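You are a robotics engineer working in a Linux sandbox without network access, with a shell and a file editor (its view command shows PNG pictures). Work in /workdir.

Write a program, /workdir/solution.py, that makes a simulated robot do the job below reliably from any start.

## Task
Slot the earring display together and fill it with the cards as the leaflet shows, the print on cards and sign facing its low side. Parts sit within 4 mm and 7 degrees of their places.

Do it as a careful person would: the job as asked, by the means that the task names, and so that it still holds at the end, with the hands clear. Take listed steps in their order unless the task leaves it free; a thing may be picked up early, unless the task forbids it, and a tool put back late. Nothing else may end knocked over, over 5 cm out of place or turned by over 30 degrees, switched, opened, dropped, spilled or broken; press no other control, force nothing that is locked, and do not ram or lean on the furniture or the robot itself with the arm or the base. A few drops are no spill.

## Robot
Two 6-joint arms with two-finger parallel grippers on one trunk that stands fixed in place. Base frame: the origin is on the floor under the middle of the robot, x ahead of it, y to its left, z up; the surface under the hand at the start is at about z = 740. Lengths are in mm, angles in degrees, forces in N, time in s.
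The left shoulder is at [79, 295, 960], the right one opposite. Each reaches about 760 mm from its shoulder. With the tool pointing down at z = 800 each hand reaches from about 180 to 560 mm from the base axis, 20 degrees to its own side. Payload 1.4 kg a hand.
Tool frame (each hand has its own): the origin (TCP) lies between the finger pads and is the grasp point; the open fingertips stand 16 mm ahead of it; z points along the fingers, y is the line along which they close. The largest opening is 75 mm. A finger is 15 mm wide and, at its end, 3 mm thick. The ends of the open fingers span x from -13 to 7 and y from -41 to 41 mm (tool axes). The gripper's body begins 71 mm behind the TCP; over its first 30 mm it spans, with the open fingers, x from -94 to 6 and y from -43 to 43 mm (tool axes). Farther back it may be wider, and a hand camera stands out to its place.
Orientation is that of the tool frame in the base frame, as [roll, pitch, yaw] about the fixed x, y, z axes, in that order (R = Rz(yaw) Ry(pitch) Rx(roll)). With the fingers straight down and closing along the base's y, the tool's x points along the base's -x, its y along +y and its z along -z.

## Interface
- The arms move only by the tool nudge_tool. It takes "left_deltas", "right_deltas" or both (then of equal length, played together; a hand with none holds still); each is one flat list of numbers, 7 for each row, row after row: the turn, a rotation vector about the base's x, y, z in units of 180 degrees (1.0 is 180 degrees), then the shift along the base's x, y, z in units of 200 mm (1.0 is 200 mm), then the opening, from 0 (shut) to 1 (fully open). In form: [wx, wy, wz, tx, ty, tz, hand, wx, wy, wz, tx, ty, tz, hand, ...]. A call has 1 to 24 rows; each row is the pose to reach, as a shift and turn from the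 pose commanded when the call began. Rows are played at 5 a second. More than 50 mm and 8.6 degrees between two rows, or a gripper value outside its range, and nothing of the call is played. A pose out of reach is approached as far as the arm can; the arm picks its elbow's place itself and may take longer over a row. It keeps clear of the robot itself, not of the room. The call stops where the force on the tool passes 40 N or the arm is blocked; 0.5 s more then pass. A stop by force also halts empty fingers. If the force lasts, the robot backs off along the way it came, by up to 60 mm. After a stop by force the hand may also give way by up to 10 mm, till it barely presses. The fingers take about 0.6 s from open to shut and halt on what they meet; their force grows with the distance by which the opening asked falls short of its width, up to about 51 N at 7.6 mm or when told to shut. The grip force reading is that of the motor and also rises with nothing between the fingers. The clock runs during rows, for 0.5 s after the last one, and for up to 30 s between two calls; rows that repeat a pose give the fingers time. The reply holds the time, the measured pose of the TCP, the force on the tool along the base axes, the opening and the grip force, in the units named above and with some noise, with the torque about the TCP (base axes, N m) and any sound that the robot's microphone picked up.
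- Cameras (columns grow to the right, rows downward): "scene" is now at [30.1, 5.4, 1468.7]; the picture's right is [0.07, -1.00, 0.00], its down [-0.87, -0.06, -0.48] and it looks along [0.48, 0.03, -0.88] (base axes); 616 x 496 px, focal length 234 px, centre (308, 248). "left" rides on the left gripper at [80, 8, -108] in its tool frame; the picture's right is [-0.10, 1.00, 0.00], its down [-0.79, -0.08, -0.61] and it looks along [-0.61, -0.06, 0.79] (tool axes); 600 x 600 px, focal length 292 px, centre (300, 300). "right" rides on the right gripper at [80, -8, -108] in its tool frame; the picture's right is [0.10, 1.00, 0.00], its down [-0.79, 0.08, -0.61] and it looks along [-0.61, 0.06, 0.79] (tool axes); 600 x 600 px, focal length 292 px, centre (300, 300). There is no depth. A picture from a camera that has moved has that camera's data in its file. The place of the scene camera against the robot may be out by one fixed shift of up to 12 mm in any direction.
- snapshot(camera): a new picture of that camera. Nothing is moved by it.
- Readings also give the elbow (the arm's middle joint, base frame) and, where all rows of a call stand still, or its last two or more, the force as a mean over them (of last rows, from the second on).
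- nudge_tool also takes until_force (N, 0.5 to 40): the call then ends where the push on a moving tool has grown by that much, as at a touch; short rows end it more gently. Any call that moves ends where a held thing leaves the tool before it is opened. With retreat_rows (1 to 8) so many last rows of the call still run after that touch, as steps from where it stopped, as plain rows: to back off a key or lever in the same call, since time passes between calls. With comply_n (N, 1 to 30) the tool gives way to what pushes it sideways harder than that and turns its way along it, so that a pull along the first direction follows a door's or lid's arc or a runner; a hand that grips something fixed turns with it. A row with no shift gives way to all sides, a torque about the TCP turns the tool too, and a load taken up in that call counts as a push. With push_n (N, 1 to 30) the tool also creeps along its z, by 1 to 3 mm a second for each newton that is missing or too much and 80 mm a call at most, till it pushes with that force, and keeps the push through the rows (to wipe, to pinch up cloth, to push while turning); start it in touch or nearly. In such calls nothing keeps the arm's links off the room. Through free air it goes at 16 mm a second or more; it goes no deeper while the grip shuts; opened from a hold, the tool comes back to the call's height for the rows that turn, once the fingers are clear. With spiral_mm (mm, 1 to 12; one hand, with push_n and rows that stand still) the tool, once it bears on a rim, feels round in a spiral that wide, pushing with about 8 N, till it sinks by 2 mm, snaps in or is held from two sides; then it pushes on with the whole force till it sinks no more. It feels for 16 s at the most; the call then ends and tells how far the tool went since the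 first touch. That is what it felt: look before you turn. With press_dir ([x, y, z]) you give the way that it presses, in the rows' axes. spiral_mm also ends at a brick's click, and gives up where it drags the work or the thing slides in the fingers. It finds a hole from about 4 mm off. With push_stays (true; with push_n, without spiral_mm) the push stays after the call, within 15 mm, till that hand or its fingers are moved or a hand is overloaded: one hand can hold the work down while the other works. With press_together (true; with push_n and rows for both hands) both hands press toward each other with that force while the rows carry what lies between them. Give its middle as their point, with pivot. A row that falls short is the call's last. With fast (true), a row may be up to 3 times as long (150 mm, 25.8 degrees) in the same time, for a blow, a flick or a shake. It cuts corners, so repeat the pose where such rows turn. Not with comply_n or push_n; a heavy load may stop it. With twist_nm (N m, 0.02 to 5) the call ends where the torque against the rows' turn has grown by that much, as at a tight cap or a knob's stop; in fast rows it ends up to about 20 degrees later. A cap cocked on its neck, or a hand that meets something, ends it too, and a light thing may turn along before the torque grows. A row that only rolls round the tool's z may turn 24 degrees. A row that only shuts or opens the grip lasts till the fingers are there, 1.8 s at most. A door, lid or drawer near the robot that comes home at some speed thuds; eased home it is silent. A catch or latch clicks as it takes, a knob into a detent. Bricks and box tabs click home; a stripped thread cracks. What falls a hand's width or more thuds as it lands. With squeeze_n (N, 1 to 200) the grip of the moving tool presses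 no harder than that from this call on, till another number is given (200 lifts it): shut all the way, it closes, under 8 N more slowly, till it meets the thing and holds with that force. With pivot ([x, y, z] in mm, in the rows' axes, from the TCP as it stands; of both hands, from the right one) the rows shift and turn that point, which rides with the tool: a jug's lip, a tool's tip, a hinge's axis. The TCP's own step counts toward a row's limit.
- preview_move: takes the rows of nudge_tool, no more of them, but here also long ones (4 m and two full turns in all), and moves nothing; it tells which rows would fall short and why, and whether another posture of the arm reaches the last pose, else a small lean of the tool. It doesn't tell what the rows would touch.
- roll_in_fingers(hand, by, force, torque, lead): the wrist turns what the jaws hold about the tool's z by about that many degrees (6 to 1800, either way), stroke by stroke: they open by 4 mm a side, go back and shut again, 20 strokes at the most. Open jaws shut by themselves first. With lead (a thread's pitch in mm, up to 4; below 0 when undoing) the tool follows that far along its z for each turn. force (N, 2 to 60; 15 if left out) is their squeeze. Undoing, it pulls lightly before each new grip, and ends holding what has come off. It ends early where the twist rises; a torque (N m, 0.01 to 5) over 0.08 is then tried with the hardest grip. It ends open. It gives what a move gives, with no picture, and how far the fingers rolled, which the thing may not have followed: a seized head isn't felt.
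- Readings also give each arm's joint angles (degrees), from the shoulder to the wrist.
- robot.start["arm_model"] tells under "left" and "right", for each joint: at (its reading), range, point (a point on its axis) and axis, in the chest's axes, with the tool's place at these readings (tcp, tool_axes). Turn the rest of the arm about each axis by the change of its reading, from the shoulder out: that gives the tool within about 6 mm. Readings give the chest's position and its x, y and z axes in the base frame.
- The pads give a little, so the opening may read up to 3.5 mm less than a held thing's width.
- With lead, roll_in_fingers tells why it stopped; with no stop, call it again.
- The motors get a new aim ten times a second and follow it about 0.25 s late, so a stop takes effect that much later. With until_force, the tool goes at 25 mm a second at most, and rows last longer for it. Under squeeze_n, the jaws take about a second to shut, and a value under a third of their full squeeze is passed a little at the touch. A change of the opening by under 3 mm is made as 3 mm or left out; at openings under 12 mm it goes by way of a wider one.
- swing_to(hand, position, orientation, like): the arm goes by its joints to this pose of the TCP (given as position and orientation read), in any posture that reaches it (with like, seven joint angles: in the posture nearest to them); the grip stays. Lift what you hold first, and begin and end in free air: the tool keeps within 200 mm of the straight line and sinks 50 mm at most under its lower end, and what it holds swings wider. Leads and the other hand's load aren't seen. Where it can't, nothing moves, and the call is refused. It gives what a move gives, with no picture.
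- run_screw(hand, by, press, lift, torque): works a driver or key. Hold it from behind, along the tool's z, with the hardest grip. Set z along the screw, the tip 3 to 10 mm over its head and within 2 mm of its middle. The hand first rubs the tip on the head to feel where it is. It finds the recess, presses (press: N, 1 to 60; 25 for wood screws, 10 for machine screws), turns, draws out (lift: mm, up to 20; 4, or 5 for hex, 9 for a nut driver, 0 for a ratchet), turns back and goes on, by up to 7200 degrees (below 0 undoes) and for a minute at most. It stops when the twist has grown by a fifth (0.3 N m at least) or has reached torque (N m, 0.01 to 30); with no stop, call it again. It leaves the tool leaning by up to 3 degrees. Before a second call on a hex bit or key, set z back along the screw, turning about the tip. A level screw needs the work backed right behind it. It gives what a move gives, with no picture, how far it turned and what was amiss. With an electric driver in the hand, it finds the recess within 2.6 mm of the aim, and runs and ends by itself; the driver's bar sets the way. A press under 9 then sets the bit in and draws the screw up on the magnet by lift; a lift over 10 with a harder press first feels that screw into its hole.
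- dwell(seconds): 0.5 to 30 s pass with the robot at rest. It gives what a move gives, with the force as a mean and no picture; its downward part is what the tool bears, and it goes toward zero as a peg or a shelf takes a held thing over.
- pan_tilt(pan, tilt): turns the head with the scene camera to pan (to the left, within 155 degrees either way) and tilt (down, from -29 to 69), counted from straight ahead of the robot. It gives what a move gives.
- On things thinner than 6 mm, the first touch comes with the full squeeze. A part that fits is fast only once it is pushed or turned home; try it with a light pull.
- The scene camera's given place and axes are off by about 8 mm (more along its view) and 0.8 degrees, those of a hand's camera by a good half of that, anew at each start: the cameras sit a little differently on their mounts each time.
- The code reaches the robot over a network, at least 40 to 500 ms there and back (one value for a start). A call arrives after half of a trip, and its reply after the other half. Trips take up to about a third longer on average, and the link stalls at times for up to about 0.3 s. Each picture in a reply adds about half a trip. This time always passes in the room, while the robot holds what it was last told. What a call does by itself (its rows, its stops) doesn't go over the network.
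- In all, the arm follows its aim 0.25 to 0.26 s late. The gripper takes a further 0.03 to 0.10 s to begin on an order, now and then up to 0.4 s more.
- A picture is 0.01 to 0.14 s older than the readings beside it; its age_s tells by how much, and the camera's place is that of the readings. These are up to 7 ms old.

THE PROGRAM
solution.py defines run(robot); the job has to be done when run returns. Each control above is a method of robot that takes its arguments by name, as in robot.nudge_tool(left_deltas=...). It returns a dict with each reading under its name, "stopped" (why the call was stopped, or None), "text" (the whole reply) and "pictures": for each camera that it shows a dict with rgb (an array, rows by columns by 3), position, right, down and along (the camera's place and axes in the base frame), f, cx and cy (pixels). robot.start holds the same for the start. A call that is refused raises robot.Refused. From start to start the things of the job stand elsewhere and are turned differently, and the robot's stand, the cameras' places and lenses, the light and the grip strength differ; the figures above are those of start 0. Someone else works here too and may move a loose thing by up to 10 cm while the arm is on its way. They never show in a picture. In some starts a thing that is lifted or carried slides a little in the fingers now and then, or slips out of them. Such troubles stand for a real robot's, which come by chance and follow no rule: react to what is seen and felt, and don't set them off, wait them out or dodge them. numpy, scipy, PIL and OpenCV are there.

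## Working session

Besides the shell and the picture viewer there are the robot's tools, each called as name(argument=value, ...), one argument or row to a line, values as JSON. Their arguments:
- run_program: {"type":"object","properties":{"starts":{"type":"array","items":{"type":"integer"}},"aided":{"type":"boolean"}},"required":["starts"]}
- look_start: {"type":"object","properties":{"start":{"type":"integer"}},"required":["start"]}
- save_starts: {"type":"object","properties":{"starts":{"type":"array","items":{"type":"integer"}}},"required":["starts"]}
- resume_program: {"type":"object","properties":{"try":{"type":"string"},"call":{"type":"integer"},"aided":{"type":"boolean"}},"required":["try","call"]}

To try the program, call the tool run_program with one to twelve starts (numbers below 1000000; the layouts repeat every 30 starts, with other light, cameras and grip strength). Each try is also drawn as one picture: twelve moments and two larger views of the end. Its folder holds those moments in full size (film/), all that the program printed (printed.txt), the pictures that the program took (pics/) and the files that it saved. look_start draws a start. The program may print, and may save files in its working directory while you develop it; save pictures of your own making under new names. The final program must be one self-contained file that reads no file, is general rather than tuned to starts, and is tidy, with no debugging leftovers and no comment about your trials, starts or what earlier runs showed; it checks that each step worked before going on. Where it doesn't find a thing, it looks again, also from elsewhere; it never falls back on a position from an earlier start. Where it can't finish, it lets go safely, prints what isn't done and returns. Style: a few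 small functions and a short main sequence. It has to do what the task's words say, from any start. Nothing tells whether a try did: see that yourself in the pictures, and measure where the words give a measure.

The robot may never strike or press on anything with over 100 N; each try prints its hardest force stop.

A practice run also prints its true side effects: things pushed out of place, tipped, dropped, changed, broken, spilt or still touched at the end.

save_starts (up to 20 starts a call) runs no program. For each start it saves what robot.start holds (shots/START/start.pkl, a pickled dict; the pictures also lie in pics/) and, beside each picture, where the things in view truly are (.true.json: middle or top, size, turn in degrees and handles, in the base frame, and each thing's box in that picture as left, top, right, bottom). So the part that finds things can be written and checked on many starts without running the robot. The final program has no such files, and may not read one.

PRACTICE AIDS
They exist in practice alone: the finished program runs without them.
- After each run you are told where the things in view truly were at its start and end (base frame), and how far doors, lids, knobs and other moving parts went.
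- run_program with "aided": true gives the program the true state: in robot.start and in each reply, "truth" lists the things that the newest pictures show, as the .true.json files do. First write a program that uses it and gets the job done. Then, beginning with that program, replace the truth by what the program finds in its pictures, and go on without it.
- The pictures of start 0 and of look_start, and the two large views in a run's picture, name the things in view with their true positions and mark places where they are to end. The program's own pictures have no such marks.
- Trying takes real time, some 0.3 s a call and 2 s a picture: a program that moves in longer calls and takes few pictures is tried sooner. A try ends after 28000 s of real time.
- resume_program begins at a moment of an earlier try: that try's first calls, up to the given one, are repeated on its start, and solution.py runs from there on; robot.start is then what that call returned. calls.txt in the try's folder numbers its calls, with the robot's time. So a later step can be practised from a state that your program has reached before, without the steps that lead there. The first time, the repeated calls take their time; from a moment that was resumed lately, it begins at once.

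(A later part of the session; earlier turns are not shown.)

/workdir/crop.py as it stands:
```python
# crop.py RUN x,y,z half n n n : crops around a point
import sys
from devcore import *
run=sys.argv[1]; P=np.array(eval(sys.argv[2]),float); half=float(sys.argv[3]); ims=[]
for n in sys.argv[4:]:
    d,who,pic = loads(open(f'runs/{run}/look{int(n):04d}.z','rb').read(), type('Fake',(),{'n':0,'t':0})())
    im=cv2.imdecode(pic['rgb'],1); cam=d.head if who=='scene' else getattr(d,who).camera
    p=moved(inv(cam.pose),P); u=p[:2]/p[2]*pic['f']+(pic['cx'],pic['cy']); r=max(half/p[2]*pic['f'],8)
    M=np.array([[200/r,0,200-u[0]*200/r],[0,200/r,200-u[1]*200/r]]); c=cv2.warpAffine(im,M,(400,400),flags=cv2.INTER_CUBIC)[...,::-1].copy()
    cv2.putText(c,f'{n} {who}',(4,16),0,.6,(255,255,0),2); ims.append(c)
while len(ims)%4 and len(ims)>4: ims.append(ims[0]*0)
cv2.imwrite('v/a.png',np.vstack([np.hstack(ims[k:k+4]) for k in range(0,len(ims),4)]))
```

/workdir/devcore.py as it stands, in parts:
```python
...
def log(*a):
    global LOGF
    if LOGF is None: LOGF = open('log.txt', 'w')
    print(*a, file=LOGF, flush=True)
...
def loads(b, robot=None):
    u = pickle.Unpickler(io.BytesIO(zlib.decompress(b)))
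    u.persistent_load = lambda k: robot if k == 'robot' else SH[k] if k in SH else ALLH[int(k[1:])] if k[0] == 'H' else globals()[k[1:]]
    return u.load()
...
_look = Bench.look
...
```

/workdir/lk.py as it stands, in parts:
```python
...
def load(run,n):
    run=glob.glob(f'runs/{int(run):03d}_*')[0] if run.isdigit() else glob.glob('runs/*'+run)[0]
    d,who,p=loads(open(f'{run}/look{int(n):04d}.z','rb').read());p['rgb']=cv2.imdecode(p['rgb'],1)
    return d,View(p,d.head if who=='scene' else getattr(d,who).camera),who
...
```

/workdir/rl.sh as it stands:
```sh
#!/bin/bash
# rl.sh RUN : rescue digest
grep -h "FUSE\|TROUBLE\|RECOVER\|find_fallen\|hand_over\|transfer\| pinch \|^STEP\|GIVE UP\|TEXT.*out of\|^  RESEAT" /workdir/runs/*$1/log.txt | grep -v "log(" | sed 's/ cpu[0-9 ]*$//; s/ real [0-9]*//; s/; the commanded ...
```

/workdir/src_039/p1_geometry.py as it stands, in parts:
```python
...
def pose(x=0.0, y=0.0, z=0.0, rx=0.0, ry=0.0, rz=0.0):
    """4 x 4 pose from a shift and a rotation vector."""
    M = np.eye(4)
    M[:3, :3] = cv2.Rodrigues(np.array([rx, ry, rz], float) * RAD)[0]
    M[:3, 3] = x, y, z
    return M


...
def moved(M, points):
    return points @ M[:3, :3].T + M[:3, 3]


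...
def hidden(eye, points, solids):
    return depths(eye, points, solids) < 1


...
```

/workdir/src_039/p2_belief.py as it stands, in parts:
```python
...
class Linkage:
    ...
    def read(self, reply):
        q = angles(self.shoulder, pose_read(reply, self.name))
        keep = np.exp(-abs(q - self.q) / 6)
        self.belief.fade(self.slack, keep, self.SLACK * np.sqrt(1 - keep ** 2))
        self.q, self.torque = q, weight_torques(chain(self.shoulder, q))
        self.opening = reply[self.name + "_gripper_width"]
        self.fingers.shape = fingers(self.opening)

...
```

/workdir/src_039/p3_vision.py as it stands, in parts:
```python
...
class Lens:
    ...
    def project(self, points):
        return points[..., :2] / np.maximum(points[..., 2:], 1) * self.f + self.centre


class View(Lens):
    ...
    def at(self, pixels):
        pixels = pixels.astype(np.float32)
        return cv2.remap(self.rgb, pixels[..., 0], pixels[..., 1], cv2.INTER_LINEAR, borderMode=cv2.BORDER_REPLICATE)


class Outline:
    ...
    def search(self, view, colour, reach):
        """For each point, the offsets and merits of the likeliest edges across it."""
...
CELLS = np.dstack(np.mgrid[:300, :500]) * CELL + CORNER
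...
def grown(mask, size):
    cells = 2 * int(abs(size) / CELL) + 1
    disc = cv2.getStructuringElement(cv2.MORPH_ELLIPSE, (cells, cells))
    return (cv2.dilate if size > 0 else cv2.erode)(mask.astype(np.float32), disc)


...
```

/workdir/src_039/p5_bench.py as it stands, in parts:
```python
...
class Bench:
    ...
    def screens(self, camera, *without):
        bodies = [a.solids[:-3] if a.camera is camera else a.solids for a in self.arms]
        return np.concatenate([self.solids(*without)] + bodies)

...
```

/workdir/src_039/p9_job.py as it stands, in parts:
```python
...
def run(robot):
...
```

View /workdir/v/a.png

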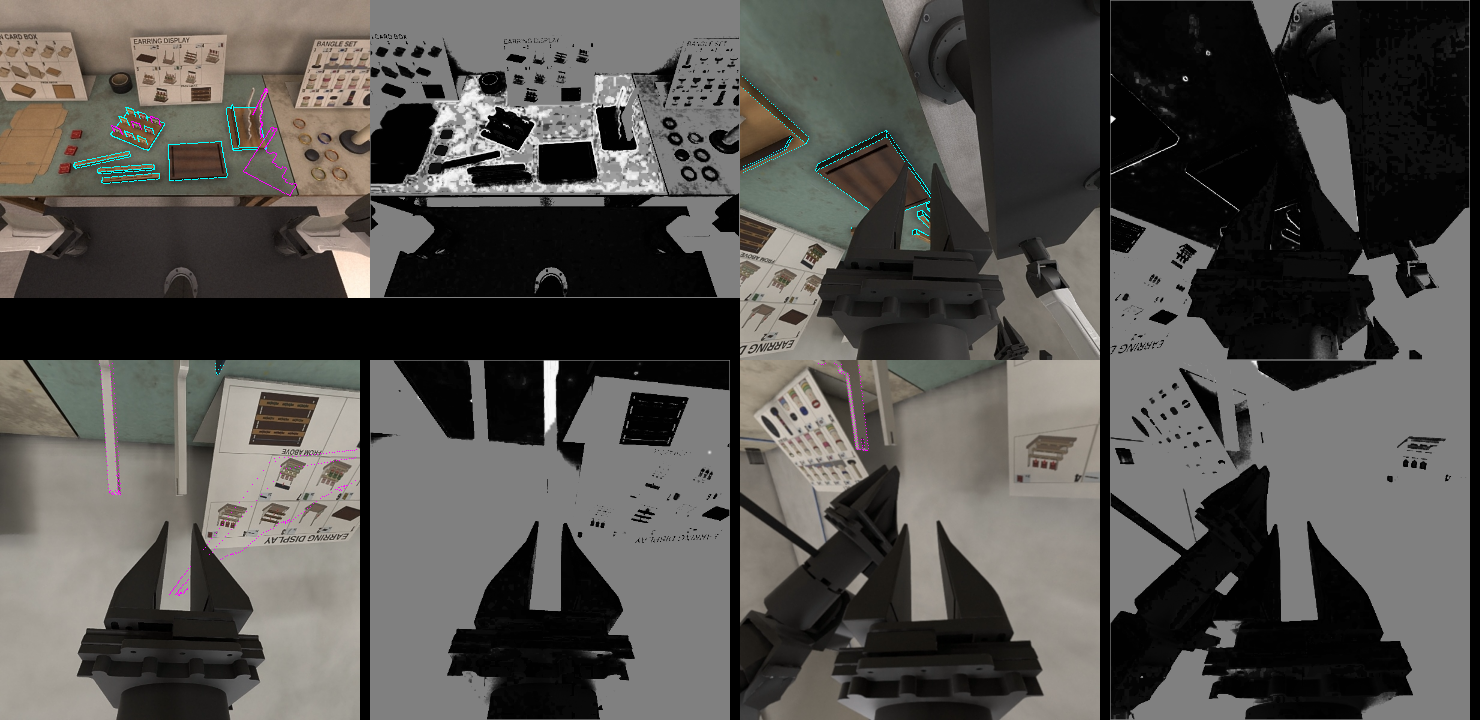

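```bash
cd /workdir && sed -n '/^CELL/,/^class Clue/p' src/p3_vision.py | head -120 && cat > dc.py <<'E'
from lk import *
import sys
def chroma(px):
    l=np.log(px+6); return np.median(l[:,0]-l[:,1]),np.median(l[:,2]-l[:,1]),np.median(px[:,1])
def one(run):
    D=loads(open(f'runs/{run}/ck01.z','rb').read())[0]; acc={}
    for f in sorted(glob.glob(f'runs/{run}/look*.z'))[:26]:
        d,v,who=load(run,f[-6:-2]); devcore._look(d,v); sol=d.screens(v.camera); eye=v.camera.pose[:3,3]
        def add(name,P):
            u=v.project(moved(inv(v.camera.pose),P)); ok=(abs(u-v.centre)<v.centre-3).all(1)&(moved(inv(v.camera.pose),P)[:,2]>50)&~hidden(eye,P,sol)
            if ok.sum()>5: acc.setdefault((who,name),[]).append(v.at(u[ok][None])[0])
        g=grown(D.free,-15)>0; P=CELLS[g][::23,:2]; add('table',np.c_[P,np.full(len(P),741)])
        add('wood',moved(d.holder.pose,np.array([(x,y,16.5) for x in range(-90,91,10) for y in (-73,-33,25,72)])))
        for s in d.sides: add('white',moved(s.pose,np.array([(x,y,z) for x in range(20,62,8) for y in (-3.5,3.5) for z in range(25,85,8)])))
    for who in ('scene','left','right'):
        print(run[4:],who,' '.join(f'{n} %.2f %.2f %3d |'%chroma(np.concatenate(acc[who,n])) if (who,n) in acc else n+' -' for n in ('table','wood','white')))
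for s in (62,63,65,76,80,81,70,74): one(f'039_start{s}')
E
python3 dc.py
```

```text
CELL = 3.0
CORNER = np.array([90.0, -750.0])
CELLS = np.dstack(np.mgrid[:300, :500]) * CELL + CORNER


def cell_of(points):
    index = np.clip(np.round((points[..., :2] - CORNER) / CELL).astype(int), 0, np.array(CELLS.shape[:2]) - 1)
    return index[..., 0], index[..., 1]


def grown(mask, size):
    cells = 2 * int(abs(size) / CELL) + 1
    disc = cv2.getStructuringElement(cv2.MORPH_ELLIPSE, (cells, cells))
    return (cv2.dilate if size > 0 else cv2.erode)(mask.astype(np.float32), disc)


def uncovered(view, solids):
    """The pixels that none of the solids covers."""
    mask = np.ones(view.rgb.shape[:2], np.uint8)
    for corners in moved(inv(view.camera.pose), solids):
        if corners[:, 2].min() > 5:
            cv2.fillConvexPoly(mask, cv2.convexHull(view.project(corners).round().astype(np.int32)), 0)
    return mask


def from_above(view, height, solids):
    """The picture laid on a level over the table, and the cells that the solids leave in sight."""
    points = moved(inv(view.camera.pose), np.dstack([CELLS, np.full(CELLS.shape[:2], TABLE_Z + height)]))
    pixels = view.project(points).astype(np.float32)
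    sight = cv2.remap(uncovered(view, solids), pixels[..., 0], pixels[..., 1], cv2.INTER_NEAREST)
    return view.at(pixels), (sight > 0) & (points[..., 2] > 50)


def bare(rgb, sight):
    """The cells that show the bare table, and the table's usual brightness."""
    logs = np.log(cv2.blur(rgb, (2, 2)) + 6)
    looks = logs - logs[..., 1:2] * (1, 0, 1)
    weight = sight * likeness(rgb, "table") * (norm(CELLS - (430, 0), axis=2) < 400)
    usual = np.median(looks[weight >= 0.6 * weight.max()], 0)
    return (abs(looks - usual) < (0.07, 0.45, 0.1)).all(2), np.exp(usual[1]) - 6


def candidates(view, thing, solids, count=5):
    """The likeliest places on the table of a block of this thing's size and colour."""
    length, width, height = thing.shape.size
    rgb, sight = from_above(view, height, solids)
    table, brightness = bare(rgb, sight)
    shade = rgb[..., 1] / brightness
    like = likeness(rgb, thing.colour) * np.clip((0.9 - shade if thing.colour == "walnut" else shade - 0.45) / 0.25, 0, 1)
    signed = (np.where(table, -1, like) * sight).astype(np.float32)
    reach = int(np.hypot(length, width) / 2 / CELL) + 8
    offsets = np.dstack(np.mgrid[-reach:reach + 1, -reach:reach + 1]) * CELL
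    yaws, scores = np.arange(0, 180, 3), []
    for yaw in yaws:
        outside = (abs(offsets @ pose(rz=yaw)[:2, :2]) - (length / 2, width / 2)).max(2)
        inside, ring = (outside < -1) & (outside > -30), (outside > 4) & (outside < 16)
        kernel = (inside / inside.sum() - ring / ring.sum()).astype(np.float32)
        scores.append(cv2.filter2D(signed, -1, kernel, borderType=cv2.BORDER_CONSTANT))
    best, turn, places = np.max(scores, 0), np.argmax(scores, 0), []
    for _ in range(count):
        at = np.unravel_index(best.argmax(), best.shape)
        if best[at] > 0.5:
            places.append((best[at], pose(*CELLS[at], rz=yaws[turn[at]])))
        best[norm(CELLS - CELLS[at], axis=2) < 0.5 * width + 15] = 0
    return places


def lay_of_land(view, known):
    """Where the table is free to lay things on, and how high unknown things may stand on it and beside it."""
    rgb, sight = from_above(view, 0, known)
    free = np.maximum(grown(grown(bare(rgb, sight)[0], -4), 4), grown(~sight & (abs(CELLS[..., 1]) < 650), 7))
    labels, stats = cv2.connectedComponentsWithStats(grown(grown(free, 13), -13).astype(np.uint8))[1:3]
    free = labels == 1 + stats[1:, cv2.CC_STAT_AREA].argmax()
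    eye = view.camera.pose[:3, 3]
    standing, heights = ~free, np.zeros(free.shape)
    for height in range(20, 301, 20):
        heights[standing] = height
        standing = standing & ~free[cell_of(eye[:2] + (CELLS - eye[:2]) / (1 - height / (eye[2] - TABLE_Z)))]
    broad = grown(grown(free, -25), 25) > 0
    front = np.percentile(CELLS[broad.argmax(0), 0, 0][broad.any(0)], 50)
    middle = CELLS[..., 1][broad & (CELLS[..., 0] < front + 150)]
    beside = np.maximum(middle.min() - CELLS[..., 1], CELLS[..., 1] - middle.max())
    heights = np.where(beside > -50, np.minimum(heights, np.clip(1.5 * beside - 50, 30, 220)), heights)
    heights = np.minimum(heights, np.maximum(0.5 * CELLS[..., 0], 200))
    heights[CELLS[..., 0] < front + 45] = 0
    return free, TABLE_Z + grown(heights, 7)


# ---------------------------------------------------------------- finding a part that has fallen

class Clue:
start62 scene table -0.17 -0.01 151 | wood 0.19 -0.28 119 | white 0.06 -0.09 124 |
start62 left table -0.13 -0.05 132 | wood 0.24 -0.37  99 | white 0.05 -0.08 110 |
start62 right table -0.11 -0.05 139 | wood 0.26 -0.34 109 | white 0.08 -0.09 117 |
start63 scene table - wood - white -
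start63 left table -0.07 -0.16 127 | wood 0.31 -0.46 102 | white 0.08 -0.18 104 |
start63 right table -0.05 -0.18 119 | wood 0.33 -0.49 100 | white 0.12 -0.19 101 |
start65 scene table -0.03 -0.15 114 | wood 0.33 -0.43  94 | white 0.16 -0.19  98 |
start65 left table -0.06 -0.14 117 | wood 0.32 -0.43  88 | white 0.12 -0.16 119 |
start65 right table -0.07 -0.13 105 | wood 0.32 -0.45  77 | white 0.12 -0.16  99 |
start76 scene table -0.01 -0.14 101 | wood 0.36 -0.44  79 | white 0.20 -0.19  86 |
start76 left table -0.09 -0.09 103 | wood 0.29 -0.40  81 | white 0.09 -0.11  89 |
start76 right table -0.10 -0.09 114 | wood 0.27 -0.37  89 | white 0.09 -0.13  91 |
start80 scene table - wood - white -
start80 left table -0.03 -0.14 139 | wood 0.34 -0.46  96 | white 0.14 -0.17 112 |
start80 right table -0.03 -0.14 147 | wood 0.33 -0.45 103 | white 0.16 -0.18 114 |
start81 scene table - wood - white -
start81 left table -0.12 -0.07 133 | wood 0.23 -0.34  94 | white 0.05 -0.10 118 |
start81 right table -0.12 -0.09 120 | wood 0.26 -0.39  90 | white 0.07 -0.12  99 |
start70 scene table - wood - white -
start70 left table -0.06 -0.12 109 | wood 0.31 -0.42  77 | white 0.12 -0.15 101 |
start70 right table -0.06 -0.11 136 | wood 0.31 -0.39 103 | white 0.08 -0.13 127 |
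start74 scene table - wood - white -
start74 left table -0.11 -0.06 145 | wood 0.26 -0.35  98 | white 0.07 -0.10 111 |
start74 right table -0.12 -0.07 120 | wood 0.27 -0.37  92 | white 0.09 -0.12  96 |
```

```bash
cd /workdir && cat > nat.py <<'E'
import glob,re
for f in sorted(glob.glob('runs/0[2-9]*/log.txt')):
    L=open(f).read().split('\n')
    for i,l in enumerate(L):
        if 'STOPPED' in l and 'left the tool' in l and 'INJECTED' not in l:
            prev=[x for x in L[:i] if ' close_on ' in x or ' pinch ' in x or 'transfer' in x][-1]
            j=max(k for k in range(i) if L[k]==prev); w=prev.split()
            hand=re.search(r'\((\w+) hand',l)[1]; pos=re.search(hand+r'_position: (\[.*?\])',l+' '.join(L[i+1:i+14]))
            since=' '.join(x.split()[2] if x.split()[0].isdigit() else x.split()[0] for x in L[j+1:i] if x.strip())
            print(f.split('/')[1],' '.join(w[2:5]),'dcalls',int(l.split()[1])-int(w[0]),re.search(r'row \d+',l)[0],hand,pos and pos[1],'|',since[:60])
E
python3 nat.py; for s in 70 74 81; do echo "=== $s"; ./rl.sh 039_start$s 130 | head -42; done
```

```text
022_start8 close_on rail True dcalls 1 row 9 right None | 
023_start8 close_on rail True dcalls 1 row 8 right None | 
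026_start22 close_on red card dcalls 2 row 6 left [431.4, 114.3, 924.5] | 
027_start32 close_on rail True dcalls 1 row 9 left [395.2, 156.5, 789.4] | 
027_start41 close_on side True dcalls 1 row 11 right None | 
027_start53 close_on rail True dcalls 1 row 13 right None | 
027_start53 close_on rail True dcalls 2 row 5 right None | 
027_start53 close_on green card dcalls 4 row 24 left [262.9, 20.4, 889.9] | go
033_start6 close_on rail True dcalls 2 row 5 left [518.3, 324.3, 879.2] | 
034_start41 close_on side True dcalls 16 row 6 right None | go look look go look look hover look look
034_start53 close_on yellow card dcalls 2 row 12 left [410.1, 227.4, 943.2] | 
034_start8 close_on rail True dcalls 1 row 19 left [250.6, 158.2, 835.4] | 
=== 70
[0] [1] [2] [3]   FUSE rail 356
  TROUBLE the right : INJECTED (right hand): left the tool
R217  235 t466 find_fallen rail mid[325.5 174.3 750.8] x[-0.3 -10.0 0.1] y[8.5 -0.2 5.3] z[-5.3 0.2 8.5] orientedTrue
 254 t506 transfer left goodFalse [30.0 -0.0 -2.0] tilt-180 flip0 q[-26.0, 26.0, 126.0, -72.0, -72.0, 57.0]
 275 t558 pinch rail right True w17.5/18 F[-2.1 -1.5 -0.2]
 280 t575 hand_over rail now right
 287 t594 transfer right goodTrue [-30.0 0.0 20.0] tilt28 flip0 q[44.0, 18.0, 140.0, -65.0, 41.0, -31.0]
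 309 t647 pinch rail left True w17.5/18 F[0.8 0.8 0.6]
 314 t666 hand_over rail now left
[3]   FUSE rail 38
  TROUBLE the right : INJECTED (right hand): left the tool
R419  438 t871 find_fallen rail mid[239.0 51.6 748.8] x[2.4 9.7 -0.0] y[-9.7 2.4 0.0] z[0.0 0.0 10.0] orientedTrue
[3] rs rs rs [4]   FUSE red card 266
  TROUBLE the left : INJECTED (left hand): left the tool
R622  644 t1205 find_fallen red card mid[443.8 95.0 781.6] x[-2.1 -9.8 -0.0] y[9.0 -2.0 3.8] z[-3.7 0.8 9.3] orientedFalse
 656 t1224 pinch red card left True w2.9/1.5 F[-4.1 0.4 5.4]
  TROUBLE the red card cannot be made out
R702   TROUBLE the red card cannot be made out
R749   TROUBLE the red card cannot be made out
R800  852 t1733 transfer left goodFalse [23.0 0.0 9.0] tilt-90 flip0 q[-52.0, -0.0, 120.0, 4.0, -6.0, 31.0]
 873 t1776 pinch red card right True w0.6/1.5 F[0.6 -1.2 1.0]
 877 t1791 hand_over red card now right
 884 t1808 transfer right goodTrue [0.0 0.0 59.0] tilt38 flip0 q[-0.0, 15.0, 118.0, 63.0, 50.0, 88.0]
 903 t1839 pinch red card left True w0.6/1.5 F[-1.4 1.5 -0.4]
 907 t1852 hand_over red card now left
[4]  961 t1936 pinch red card right False w0.0/1.5 F[-2.1 -1.7 0.7]
 973 t1953 pinch red card right False w0.0/1.5 F[-1.3 -1.5 0.5]
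 989 t1989 pinch red card left False w0.0/1.5 F[0.2 -0.1 1.3]
 1004 t2023 pinch red card right False w0.0/1.5 F[-2.4 -1.6 0.6]
  TROUBLE the red card could not be taken
R1006 [4]  1026 t2067 pinch red card left False w0.0/1.5 F[-0.5 0.1 0.0]
 1042 t2103 pinch red card right False w0.0/1.5 F[-0.9 -1.1 -0.4]
 1057 t2129 pinch red card right False w0.0/1.5 F[0.5 -0.4 -0.1]
 1069 t2148 pinch red card right False w0.0/1.5 F[-1.0 -1.6 0.7]
  TROUBLE the red card could not be taken
R1071 [4]  1145 t2279 pinch red card right False w0.0/1.5 F[-0.1 -1.3 0.7]
 1161 t2314 pinch red card left False w0.0/1.5 F[0.2 -0.4 0.3]
 1177 t2349 pinch red card right False w0.0/1.5 F[0.7 -0.4 1.8]
 1190 t2368 pinch red card right False w0.0/1.5 F[-0.9 -1.2 0.9]
  TROUBLE the red card could not be taken
R1192 [4]  1213 t2412 pinch red card left False w0.0/1.5 F[-0.4 0.6 0.0]
 1225 t2429 pinch red card left False w0.0/1.5 F[-0.3 0.0 0.6]
=== 74
[0] [1] [2] [3] rs rs rs [4]   FUSE red card 226
  TROUBLE the left : INJECTED (left hand): left the tool
R544  565 t957 find_fallen red card mid[575.0 184.3 739.6] x[7.9 6.1 0.1] y[-0.1 -0.1 10.0] z[6.1 -7.9 -0.1] orientedFalse
  TROUBLE the red card has fallen out of reach
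R565  582 t988 find_fallen red card mid[579.9 177.3 740.3] x[-7.9 -6.1 0.0] y[0.0 -0.0 -10.0] z[6.1 -7.9 0.0] orientedTrue
  TROUBLE the red card has fallen out of reach
R582  599 t1021 find_fallen red card mid[580.3 176.8 739.8] x[-7.9 -6.1 0.0] y[-0.0 -0.0 -10.0] z[6.1 -7.9 -0.0] orientedTrue
  TROUBLE the red card has fallen out of reach
R599  616 t1053 find_fallen red card mid[579.6 177.5 740.4] x[-7.9 -6.1 0.0] y[0.0 -0.0 -10.0] z[6.1 -7.9 0.0] orientedTrue
  TROUBLE the red card has fallen out of reach
R616  633 t1084 find_fallen red card mid[579.6 177.2 740.2] x[-7.9 -6.1 -0.0] y[0.0 0.0 -10.0] z[6.1 -7.9 -0.0] orientedTrue
  TROUBLE the red card has fallen out of reach
R633 [4] [5]   FUSE yellow card 322
  TROUBLE the left : INJECTED (left hand): left the tool
R758  778 t1318 find_fallen yellow card mid[382.3 119.8 782.1] x[-0.3 -10.0 0.0] y[8.8 -0.2 4.7] z[-4.7 0.2 8.8] orientedFalse
 791 t1346 pinch yellow card left False w5.5/1.5 F[-3.1 0.8 6.2]
  TROUBLE the yellow card could not be picked up
R793  812 t1390 find_fallen yellow card mid[384.1 120.4 780.1] x[-0.3 -10.0 -0.3] y[8.8 -0.4 4.7] z[-4.7 -0.1 8.8] orientedFalse
 825 t1417 pinch yellow card left False w3.2/1.5 F[0.6 -0.7 0.2]
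  TROUBLE the yellow card could not be picked up
R827  845 t1461 find_fallen yellow card mid[376.6 119.6 783.2] x[0.3 10.0 -0.1] y[9.6 -0.2 2.9] z[2.9 -0.2 -9.6] orientedFalse
 857 t1485 pinch yellow card left True w2.6/1.5 F[-3.0 -0.5 2.0]
  TROUBLE the yellow card cannot be made out
R902  956 t1756 transfer left goodFalse [-23.0 0.0 9.0] tilt90 flip0 q[-14.0, -14.0, 106.0, 50.0, -22.0, -73.0]
 977 t1794 pinch yellow card right False w0.0/1.5 F[-1.6 -4.3 -0.7]
 982 t1812 hand_over yellow card now left
 989 t1829 transfer left goodFalse [0.0 0.0 -2.0] tilt-180 flip0 q[-37.0, 0.0, 146.0, -61.0, -64.0, 59.0]
 1012 t1883 pinch yellow card right True w0.6/1.5 F[0.5 -1.3 0.2]
 1016 t1898 hand_over yellow card now right
 1023 t1916 transfer right goodTrue [0.0 0.0 59.0] tilt10 flip0 q[27.0, -4.0, 155.0, -75.0, 46.0, -26.0]
 1047 t1964 pinch yellow card left True w0.6/1.5 F[1.4 1.1 0.3]
 1051 t1980 hand_over yellow card now left
[5]  1154 t2137 pinch yellow card left False w0.0/1.5 F[0.4 -0.4 1.1]
 1166 t2153 pinch yellow card left False w0.0/1.5 F[0.6 -0.8 0.3]
 1178 t2168 pinch yellow card left False w0.0/1.5 F[-0.2 -1.0 -0.3]
 1190 t2184 pinch yellow card left False w0.0/1.5 F[-1.1 0.1 0.8]
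  TROUBLE the yellow card could not be taken
R1192 rs [5]  1251 t2296 pinch yellow card left False w0.0/1.5 F[0.3 0.2 0.7]
 1263 t2311 pinch yellow card left False w0.0/1.5 F[0.3 -0.4 0.8]
 1275 t2326 pinch yellow card left False w0.0/1.5 F[-0.6 -0.5 1.3]
 1287 t2342 pinch yellow card left False w0.0/1.5 F[-0.6 0.2 0.2]
  TROUBLE the yellow card could not be taken
=== 81
[0] [1] [2] [3] rs   FUSE rail 48
  TROUBLE the right : INJECTED (right hand): left the tool
R410  451 t777 find_fallen rail mid[288.6 110.1 750.1] x[-2.3 9.7 -0.0] y[-9.7 -2.3 0.0] z[0.0 0.0 10.0] orientedTrue
[3] [4] rs   FUSE red card 107
  TROUBLE the right : INJECTED (right hand): left the tool
R616  634 t1074 find_fallen red card mid[376.7 68.0 752.0] x[2.0 -9.1 -3.7] y[-0.1 -3.8 9.3] z[-9.8 -1.8 -0.8] orientedFalse
 652 t1108 pinch red card left True w41.6/42 F[3.5 -1.7 9.1]
 660 t1131 transfer left goodTrue [0.0 0.0 59.0] tilt0 flip0 q[-6.0, 26.0, 85.0, 62.0, -55.0, -28.0]
 678 t1156 pinch red card right True w0.8/1.5 F[-0.5 -0.4 0.5]
 682 t1168 hand_over red card now right
rs rs  717 t1248 pinch side left True w5.5/6 F[0.5 -0.5 1.7]
rs   TROUBLE the rail does not sit right and is out of reach
R746 rs   TROUBLE the rail does not sit right and is out of reach
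R762 rs   TROUBLE the rail does not sit right and is out of reach
R777 rs   TROUBLE the rail does not sit right and is out of reach
R792 rs   TROUBLE the rail does not sit right and is out of reach
R807 rs   TROUBLE the rail does not sit right and is out of reach
R822 rs   TROUBLE the rail does not sit right and is out of reach
R836 rs   TROUBLE the rail does not sit right and is out of reach
GIVE UPTraceback (most recent call last):
  File "/workdir/nat.py", line 10, in <module>
    print(f.split('/')[1],' '.join(w[2:5]),'dcalls',int(l.split()[1])-int(w[0]),re.search(r'row \d+',l)[0],hand,pos and pos[1],'|',since[:60])
                                                                      ~~~^^^^^^
ValueError: invalid literal for int() with base 10: 'File'
```

```bash
cd /workdir && awk '($1>=636 && $1<=670)' runs/039_start70/log.txt | cut -c1-190 | grep -v " go " | head -24; python3 crop.py 039_start70 440,105,780 70 $(ls runs/039_start70 | sed -n 's/look0\(6[34][0-9]\|65[0-9]\|66[0-9]\).z/\1/p' | tail -8 | tr '\n' ' '); cp v/a.png v/b.png; python3 crop.py 039_start74 382,120,782 70 $(ls runs/039_start74 | sed -n 's/look0\(77[0-9]\|78[0-9]\).z/\1/p' | tail -4 | tr '\n' ' '); python3 -c "
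import cv2,numpy as np
b,a=[cv2.imread(f'v/{n}.png') for n in 'ba']
cv2.imwrite('v/a.png',np.vstack([b,a]))"
```

```text
 637 t1187 look left base82 stand75 holder67 rail66 rail72 rail73 side70 side62 sign68
 637 t1187 orient mid[444.3 98.9 779.8] x[4.2 -2.1 -8.8] y[-8.7 1.6 -4.6] z[2.4 9.7 -1.1] orientedFalse
 640 t1193 look left base81 stand72 holder66 rail72 rail69 rail70 side61 side54 sign69
 640 t1193 orient mid[442.9 96.0 782.3] x[-2.2 -9.8 0.0] y[9.0 -2.0 3.7] z[-3.6 0.8 9.3] orientedFalse
 644 t1205 look right holder68 rail52 side57 rail65
 644 t1205 orient mid[443.8 95.0 781.6] x[-2.1 -9.8 -0.0] y[9.0 -2.0 3.8] z[-3.7 0.8 9.3] orientedFalse
 644 t1205 find_fallen red card mid[443.8 95.0 781.6] x[-2.1 -9.8 -0.0] y[9.0 -2.0 3.8] z[-3.7 0.8 9.3] orientedFalse cpu6
 644 t1205 plan red card left [0.0 0.0 60.0] tilt0 flip0 lean0
 644 t1205 plan red card None
 644 t1205 plan red card None
 644 t1205 plan red card None
 648 t1212 look left base86 stand0 holder80 rail61 rail72 side61 red73
 651 t1215 look left base80 holder79 rail63 rail74 side59 red69
 654 t1222 hover left n3 [-1.2 -0.4 -0.0 -0.0 0.1 0.2]
 656 t1224 pinch red card left True w2.9/1.5 F[-4.1 0.4 5.4]
 656 t1224 close_on red card True w2.9 off[-0.4 0.0 0.5 0.0 -0.1 0.0]
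 661 t1237 look left base77 stand68 holder0 rail63 rail53 rail71 side63 side60 sign79 red*66
 664 t1244 look right base83 holder0 rail62 rail54 side48 red*45
 664 t1244 orient mid[388.4 113.1 969.0] x[8.5 -2.7 4.6] y[-4.1 -8.8 2.3] z[3.5 -3.9 -8.5] orientedFalse
 670 t1263 look left base67 stand83 rail69 rail83 rail85 side57 side73 sign38 red*64
```

View /workdir/v/a.png

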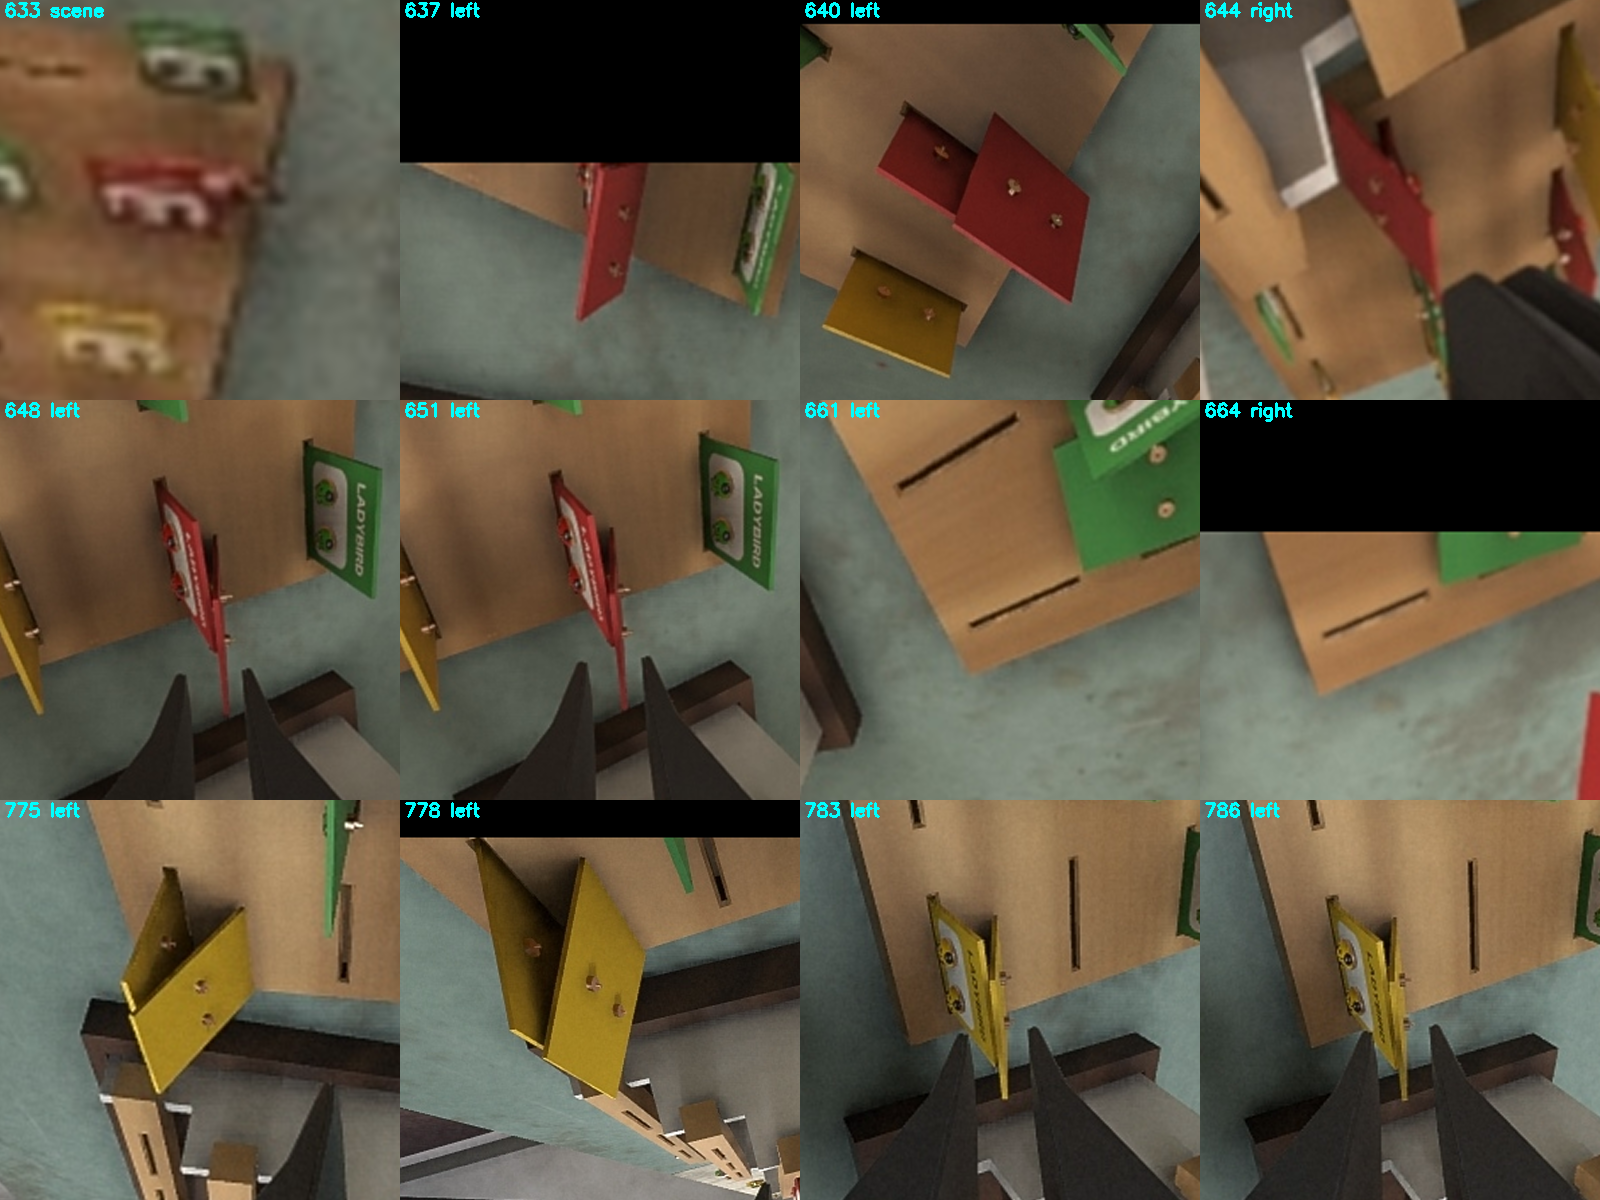

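```bash
cd /workdir && cat > falls.py <<'E'
import glob,re,sys
for f in sorted(g for r in sys.argv[1:] for g in glob.glob(f'runs/{r}_*/log.txt')):
    L=open(f).read().split('\n')
    idx=[i for i,l in enumerate(L) if 'TROUBLE' in l and ('INJECTED' in l or 'left the tool' in l or 'slipped out' in l)]
    for i,j in zip(idx,idx[1:]+[len(L)]):
        seg=L[i:j]; end=next((k for k,l in enumerate(seg) if l.split()[:1]==['DOWN'] or 'GIVE' in l),len(seg)); seg=seg[:end+1]
        ff=[l for l in seg if ' find_fallen ' in l and 'mid' in l]
        fuse=[l for l in L[:i] if 'FUSE' in l or 'close_on' in l][-1].split()
        tr=[l.split('TROUBLE')[1].strip()[-22:] for l in seg[1:] if 'TROUBLE' in l]
        m=ff and re.search(r'mid(\[.*?\]).* y\[.*? .*? (.*?)\] z\[.*? .*? (.*?)\]',ff[0])
        print(f[5:-8].replace('_start','/'),' '.join(fuse[1:4])[:18],'inj' if 'INJ' in L[i] else 'NAT', m and f'{m[1]} y{m[2]} z{m[3]}','ho',sum('hand_over' in l for l in seg),'GAVEUP' if 'GIVE' in seg[-1] else '',len(tr),sorted(set(tr)))
E
python3 falls.py 035 037 039 | cut -c1-190
```

```text
035/1 rail 139 inj [292.3 -67.5 749.7] y0.1 z10.0 ho 0  0 []
035/1 green card 57 inj [413.6 270.5 775.3] y0.9 z10.0 ho 0  0 []
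035/1 sign 63 inj [437.9 -248.2 763.7] y-1.5 z9.9 ho 28 GAVEUP 7 [' good grip on the sign']
035/12 rail 302 inj [450.0 366.9 765.2] y-10.0 z-0.0 ho 1  0 []
035/12 t1195 close_on yel NAT [] ho 0  0 []
035/12 t1195 close_on yel NAT [] ho 0  0 []
035/16 rail 173 inj [361.4 -119.6 749.0] y-10.0 z0.1 ho 1 GAVEUP 7 ['h to build the display']
035/2 rail 202 inj [618.1 413.3 748.7] y-0.1 z10.0 ho 0  5 ['as fallen out of sight']
035/2 rail 102 inj [] ho 0 GAVEUP 1 ['ay to look at the rail']
035/20 rail 36 inj [418.6 405.6 749.2] y-0.1 z10.0 ho 0  0 []
035/20 yellow card 61 inj [388.3 162.2 781.8] y0.9 z8.2 ho 2 GAVEUP 7 [' cannot be handed over']
035/25 side 202 inj [423.7 -286.8 760.2] y10.0 z0.0 ho 1  0 []
035/25 rail 114 inj [352.8 246.7 748.5] y-0.0 z10.0 ho 0  0 []
035/25 red card 156 inj [582.2 156.6 740.2] y-10.0 z-0.0 ho 0  0 []
035/25 t1474 close_on red NAT [583.0 153.5 740.0] y-10.0 z-0.0 ho 0  0 []
035/25 t1538 close_on red NAT [] ho 2 GAVEUP 5 ['ard cannot be made out']
035/3 side 19 inj [] ho 0  0 []
035/3 side 61 inj [390.5 -225.7 777.3] y-9.3 z3.7 ho 1  0 []
035/3 rail 369 inj [440.1 -42.4 847.8] y-4.1 z9.1 ho 0  0 []
035/3 rail 377 inj [343.0 259.0 759.4] y-1.5 z-9.9 ho 1  0 []
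035/3 yellow card 154 inj [459.5 364.2 757.8] y9.9 z1.6 ho 1  0 []
035/3 sign 373 inj [459.5 -180.7 761.6] y9.9 z1.1 ho 1  0 []
035/41 rail 61 inj [276.7 139.2 749.0] y-0.1 z10.0 ho 0  0 []
035/53 rail 69 inj [223.0 -146.5 749.0] y0.1 z10.0 ho 0  0 []
035/53 yellow card 133 inj [432.7 202.1 760.6] y10.0 z-0.1 ho 1  0 []
035/53 yellow card 58 inj [387.7 264.4 775.0] y0.9 z10.0 ho 0  1 ['as fallen out of sight']
035/53 green card 124 inj [377.0 152.0 760.5] y10.0 z-0.1 ho 1  0 []
035/6 rail 355 inj [382.0 78.5 774.9] y3.2 z-9.3 ho 1  0 []
035/6 red card 82 inj [437.4 190.8 756.9] y-10.0 z-0.0 ho 0  0 []
035/6 t1730 close_on red NAT [437.4 192.5 758.8] y-10.0 z0.3 ho 0  0 []
035/6 t1782 close_on red NAT [438.2 190.3 757.4] y-10.0 z0.0 ho 1  0 []
035/6 red card 289 inj [414.7 77.7 749.4] y-9.2 z-0.0 ho 0  5 ['as fallen out of reach', 'could not be picked up']
035/6 yellow card 37 inj [510.1 248.4 757.5] y-10.0 z0.2 ho 1  0 []
035/6 sign 147 inj [528.5 -313.0 741.9] y10.0 z-0.0 ho 2  2 [' cannot be handed over']
035/7 rail 54 inj [300.0 -68.7 746.3] y2.9 z9.6 ho 0 GAVEUP 7 ['h to build the display']
035/9 red card 201 inj [] ho 0 GAVEUP 12 ['ard could not be taken', 'as fallen out of sight']
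037/10 side 104 inj [] ho 0 GAVEUP 8 [' is nowhere to be seen', 'e right arm fell short']
037/11 rail 130 inj [303.1 186.9 748.7] y0.0 z10.0 ho 0  0 []
037/11 rail 227 inj [353.4 266.0 748.8] y0.0 z-10.0 ho 1  0 []
037/11 red card 69 inj [505.5 201.4 760.5] y-10.0 z0.1 ho 1  1 ['could not be picked up']
037/11 green card 371 inj [263.4 95.4 745.1] y10.0 z-0.0 ho 1  0 []
037/11 sign 160 inj [497.7 -167.0 754.1] y9.9 z-0.3 ho 1  0 []
037/15 red card 71 inj [377.0 -89.2 824.7] y9.5 z3.1 ho 1  0 []
037/15 sign 235 inj [502.1 -244.6 756.2] y9.7 z-2.4 ho 1  0 []
037/17 yellow card 229 inj [542.3 259.4 761.4] y10.0 z-0.0 ho 1  0 []
037/17 t1922 close_on gre NAT [445.3 101.0 741.2] y-10.0 z0.0 ho 1  1 ['could not be picked up']
037/18 rail 33 inj [293.4 -137.6 748.7] y-0.1 z10.0 ho 0  0 []
037/18 rail 66 inj [280.3 -131.6 749.1] y-0.1 z10.0 ho 0  0 []
037/18 green card 57 inj [551.4 128.2 775.0] y0.9 z10.0 ho 0  0 []
037/21 yellow card 375 inj [434.2 26.3 745.4] y10.0 z-0.0 ho 1  0 []
037/21 green card 31 inj [457.4 117.4 782.9] y-0.6 z10.0 ho 2  0 []
037/24 sign 189 inj [402.8 -217.3 759.4] y-10.0 z0.0 ho 1  0 []
037/26 side 302 inj [423.9 -293.3 766.7] y8.5 z5.3 ho 2  0 []
037/26 rail 272 inj [279.1 5.2 779.7] y-8.8 z-1.7 ho 1  1 ['as fallen out of sight']
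037/26 rail 316 inj [386.9 94.4 749.0] y0.0 z-10.0 ho 1  0 []
037/26 t1504 close_on rai NAT [350.7 348.7 751.3] y-1.8 z9.8 ho 2  0 []
037/26 t2725 close_on yel NAT [539.9 176.3 760.8] y10.0 z-0.0 ho 1  0 []
037/27 rail 101 inj [570.4 170.7 748.2] y0.0 z10.0 ho 0  0 []
037/27 rail 161 inj [656.8 175.3 747.8] y-0.0 z-10.0 ho 0 GAVEUP 7 ['as fallen out of reach']
037/6 rail 71 inj [301.4 88.4 749.9] y-10.0 z0.1 ho 1  0 []
037/6 t951 close_on rail NAT [539.1 286.0 749.5] y-0.0 z-10.0 ho 1  0 []
037/6 sign 294 inj [560.2 -298.8 741.6] y10.0 z-0.1 ho 1  0 []
037/7 rail 157 inj [343.2 210.4 749.2] y0.0 z10.0 ho 0  0 []
037/7 red card 41 inj [472.9 241.5 756.9] y-10.0 z0.1 ho 0  1 ['could not be picked up']
037/7 t1039 close_on red NAT [] ho 1  0 []
039/62 rail 191 inj [378.2 233.1 761.5] y0.5 z9.9 ho 0  1 ['as fallen out of sight']
039/62 rail 35 inj [610.1 372.0 751.8] y-4.1 z-9.1 ho 2  0 []
039/63 t290 close_on side NAT [364.0 -226.1 774.6] y-9.4 z3.4 ho 1  0 []
039/63 t1288 close_on yel NAT [402.2 219.4 774.6] y-1.0 z10.0 ho 2  0 []
039/63 sign 33 inj [] ho 0 GAVEUP 10 ['as fallen out of sight', 'ay to look at the sign']
039/65 side 186 inj [327.8 -225.6 765.1] y-10.0 z0.0 ho 1  0 []
039/65 red card 272 inj [363.5 12.4 745.1] y10.0 z-0.1 ho 2  0 []
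039/65 red card 19 inj [381.4 133.9 775.2] y0.2 z10.0 ho 2  0 []
039/65 sign 203 inj [429.3 -256.8 756.6] y9.8 z-1.7 ho 0 GAVEUP 8 ['as fallen out of reach']
039/69 rail 280 inj [366.3 398.1 760.3] y0.4 z9.9 ho 1  1 ['ail cannot be made out']
039/69 rail 201 inj [279.2 -120.6 749.2] y-0.0 z-10.0 ho 1  0 []
039/69 red card 72 inj [466.9 195.3 757.2] y-10.0 z0.0 ho 1  1 ['could not be picked up']
039/69 green card 46 inj [366.7 321.3 775.9] y1.0 z9.9 ho 2  0 []
039/69 sign 86 inj [442.5 -174.7 779.8] y-0.1 z-10.0 ho 2  0 []
039/70 rail 356 inj [325.5 174.3 750.8] y5.3 z8.5 ho 2  0 []
039/70 rail 38 inj [239.0 51.6 748.8] y0.0 z10.0 ho 0  0 []
039/70 red card 266 inj [443.8 95.0 781.6] y3.8 z9.3 ho 2  3 ['ard cannot be made out']
039/72 red card 123 inj [346.5 358.2 746.2] y10.0 z-0.1 ho 1  0 []
039/74 red card 226 inj [575.0 184.3 739.6] y10.0 z-0.1 ho 0  5 ['as fallen out of reach']
039/74 yellow card 322 inj [382.3 119.8 782.1] y4.7 z8.8 ho 3  3 ['ard cannot be made out', 'could not be picked up']
039/76 rail 225 inj [343.7 235.3 749.1] y0.1 z10.0 ho 0  0 []
039/76 side 70 inj [] ho 0 GAVEUP 8 ['as fallen out of sight']
039/80 side 20 inj [] ho 0 GAVEUP 14 ['as fallen out of sight', 'ay to look at the side', 'e right arm fell short']
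039/81 rail 48 inj [288.6 110.1 750.1] y0.0 z10.0 ho 0  0 []
039/81 red card 107 inj [376.7 68.0 752.0] y9.3 z-0.8 ho 1  0 []
039/83 t672 close_on rail NAT [272.6 -118.6 748.7] y10.0 z0.0 ho 1  1 ['ail cannot be made out']
039/83 rail 73 inj [227.9 161.4 748.1] y0.8 z10.0 ho 0  0 []
039/83 rail 148 inj [251.3 148.7 749.2] y-0.1 z10.0 ho 0  0 []
039/83 sign 221 inj [447.4 -246.8 740.9] y10.0 z0.0 ho 2  0 []
```

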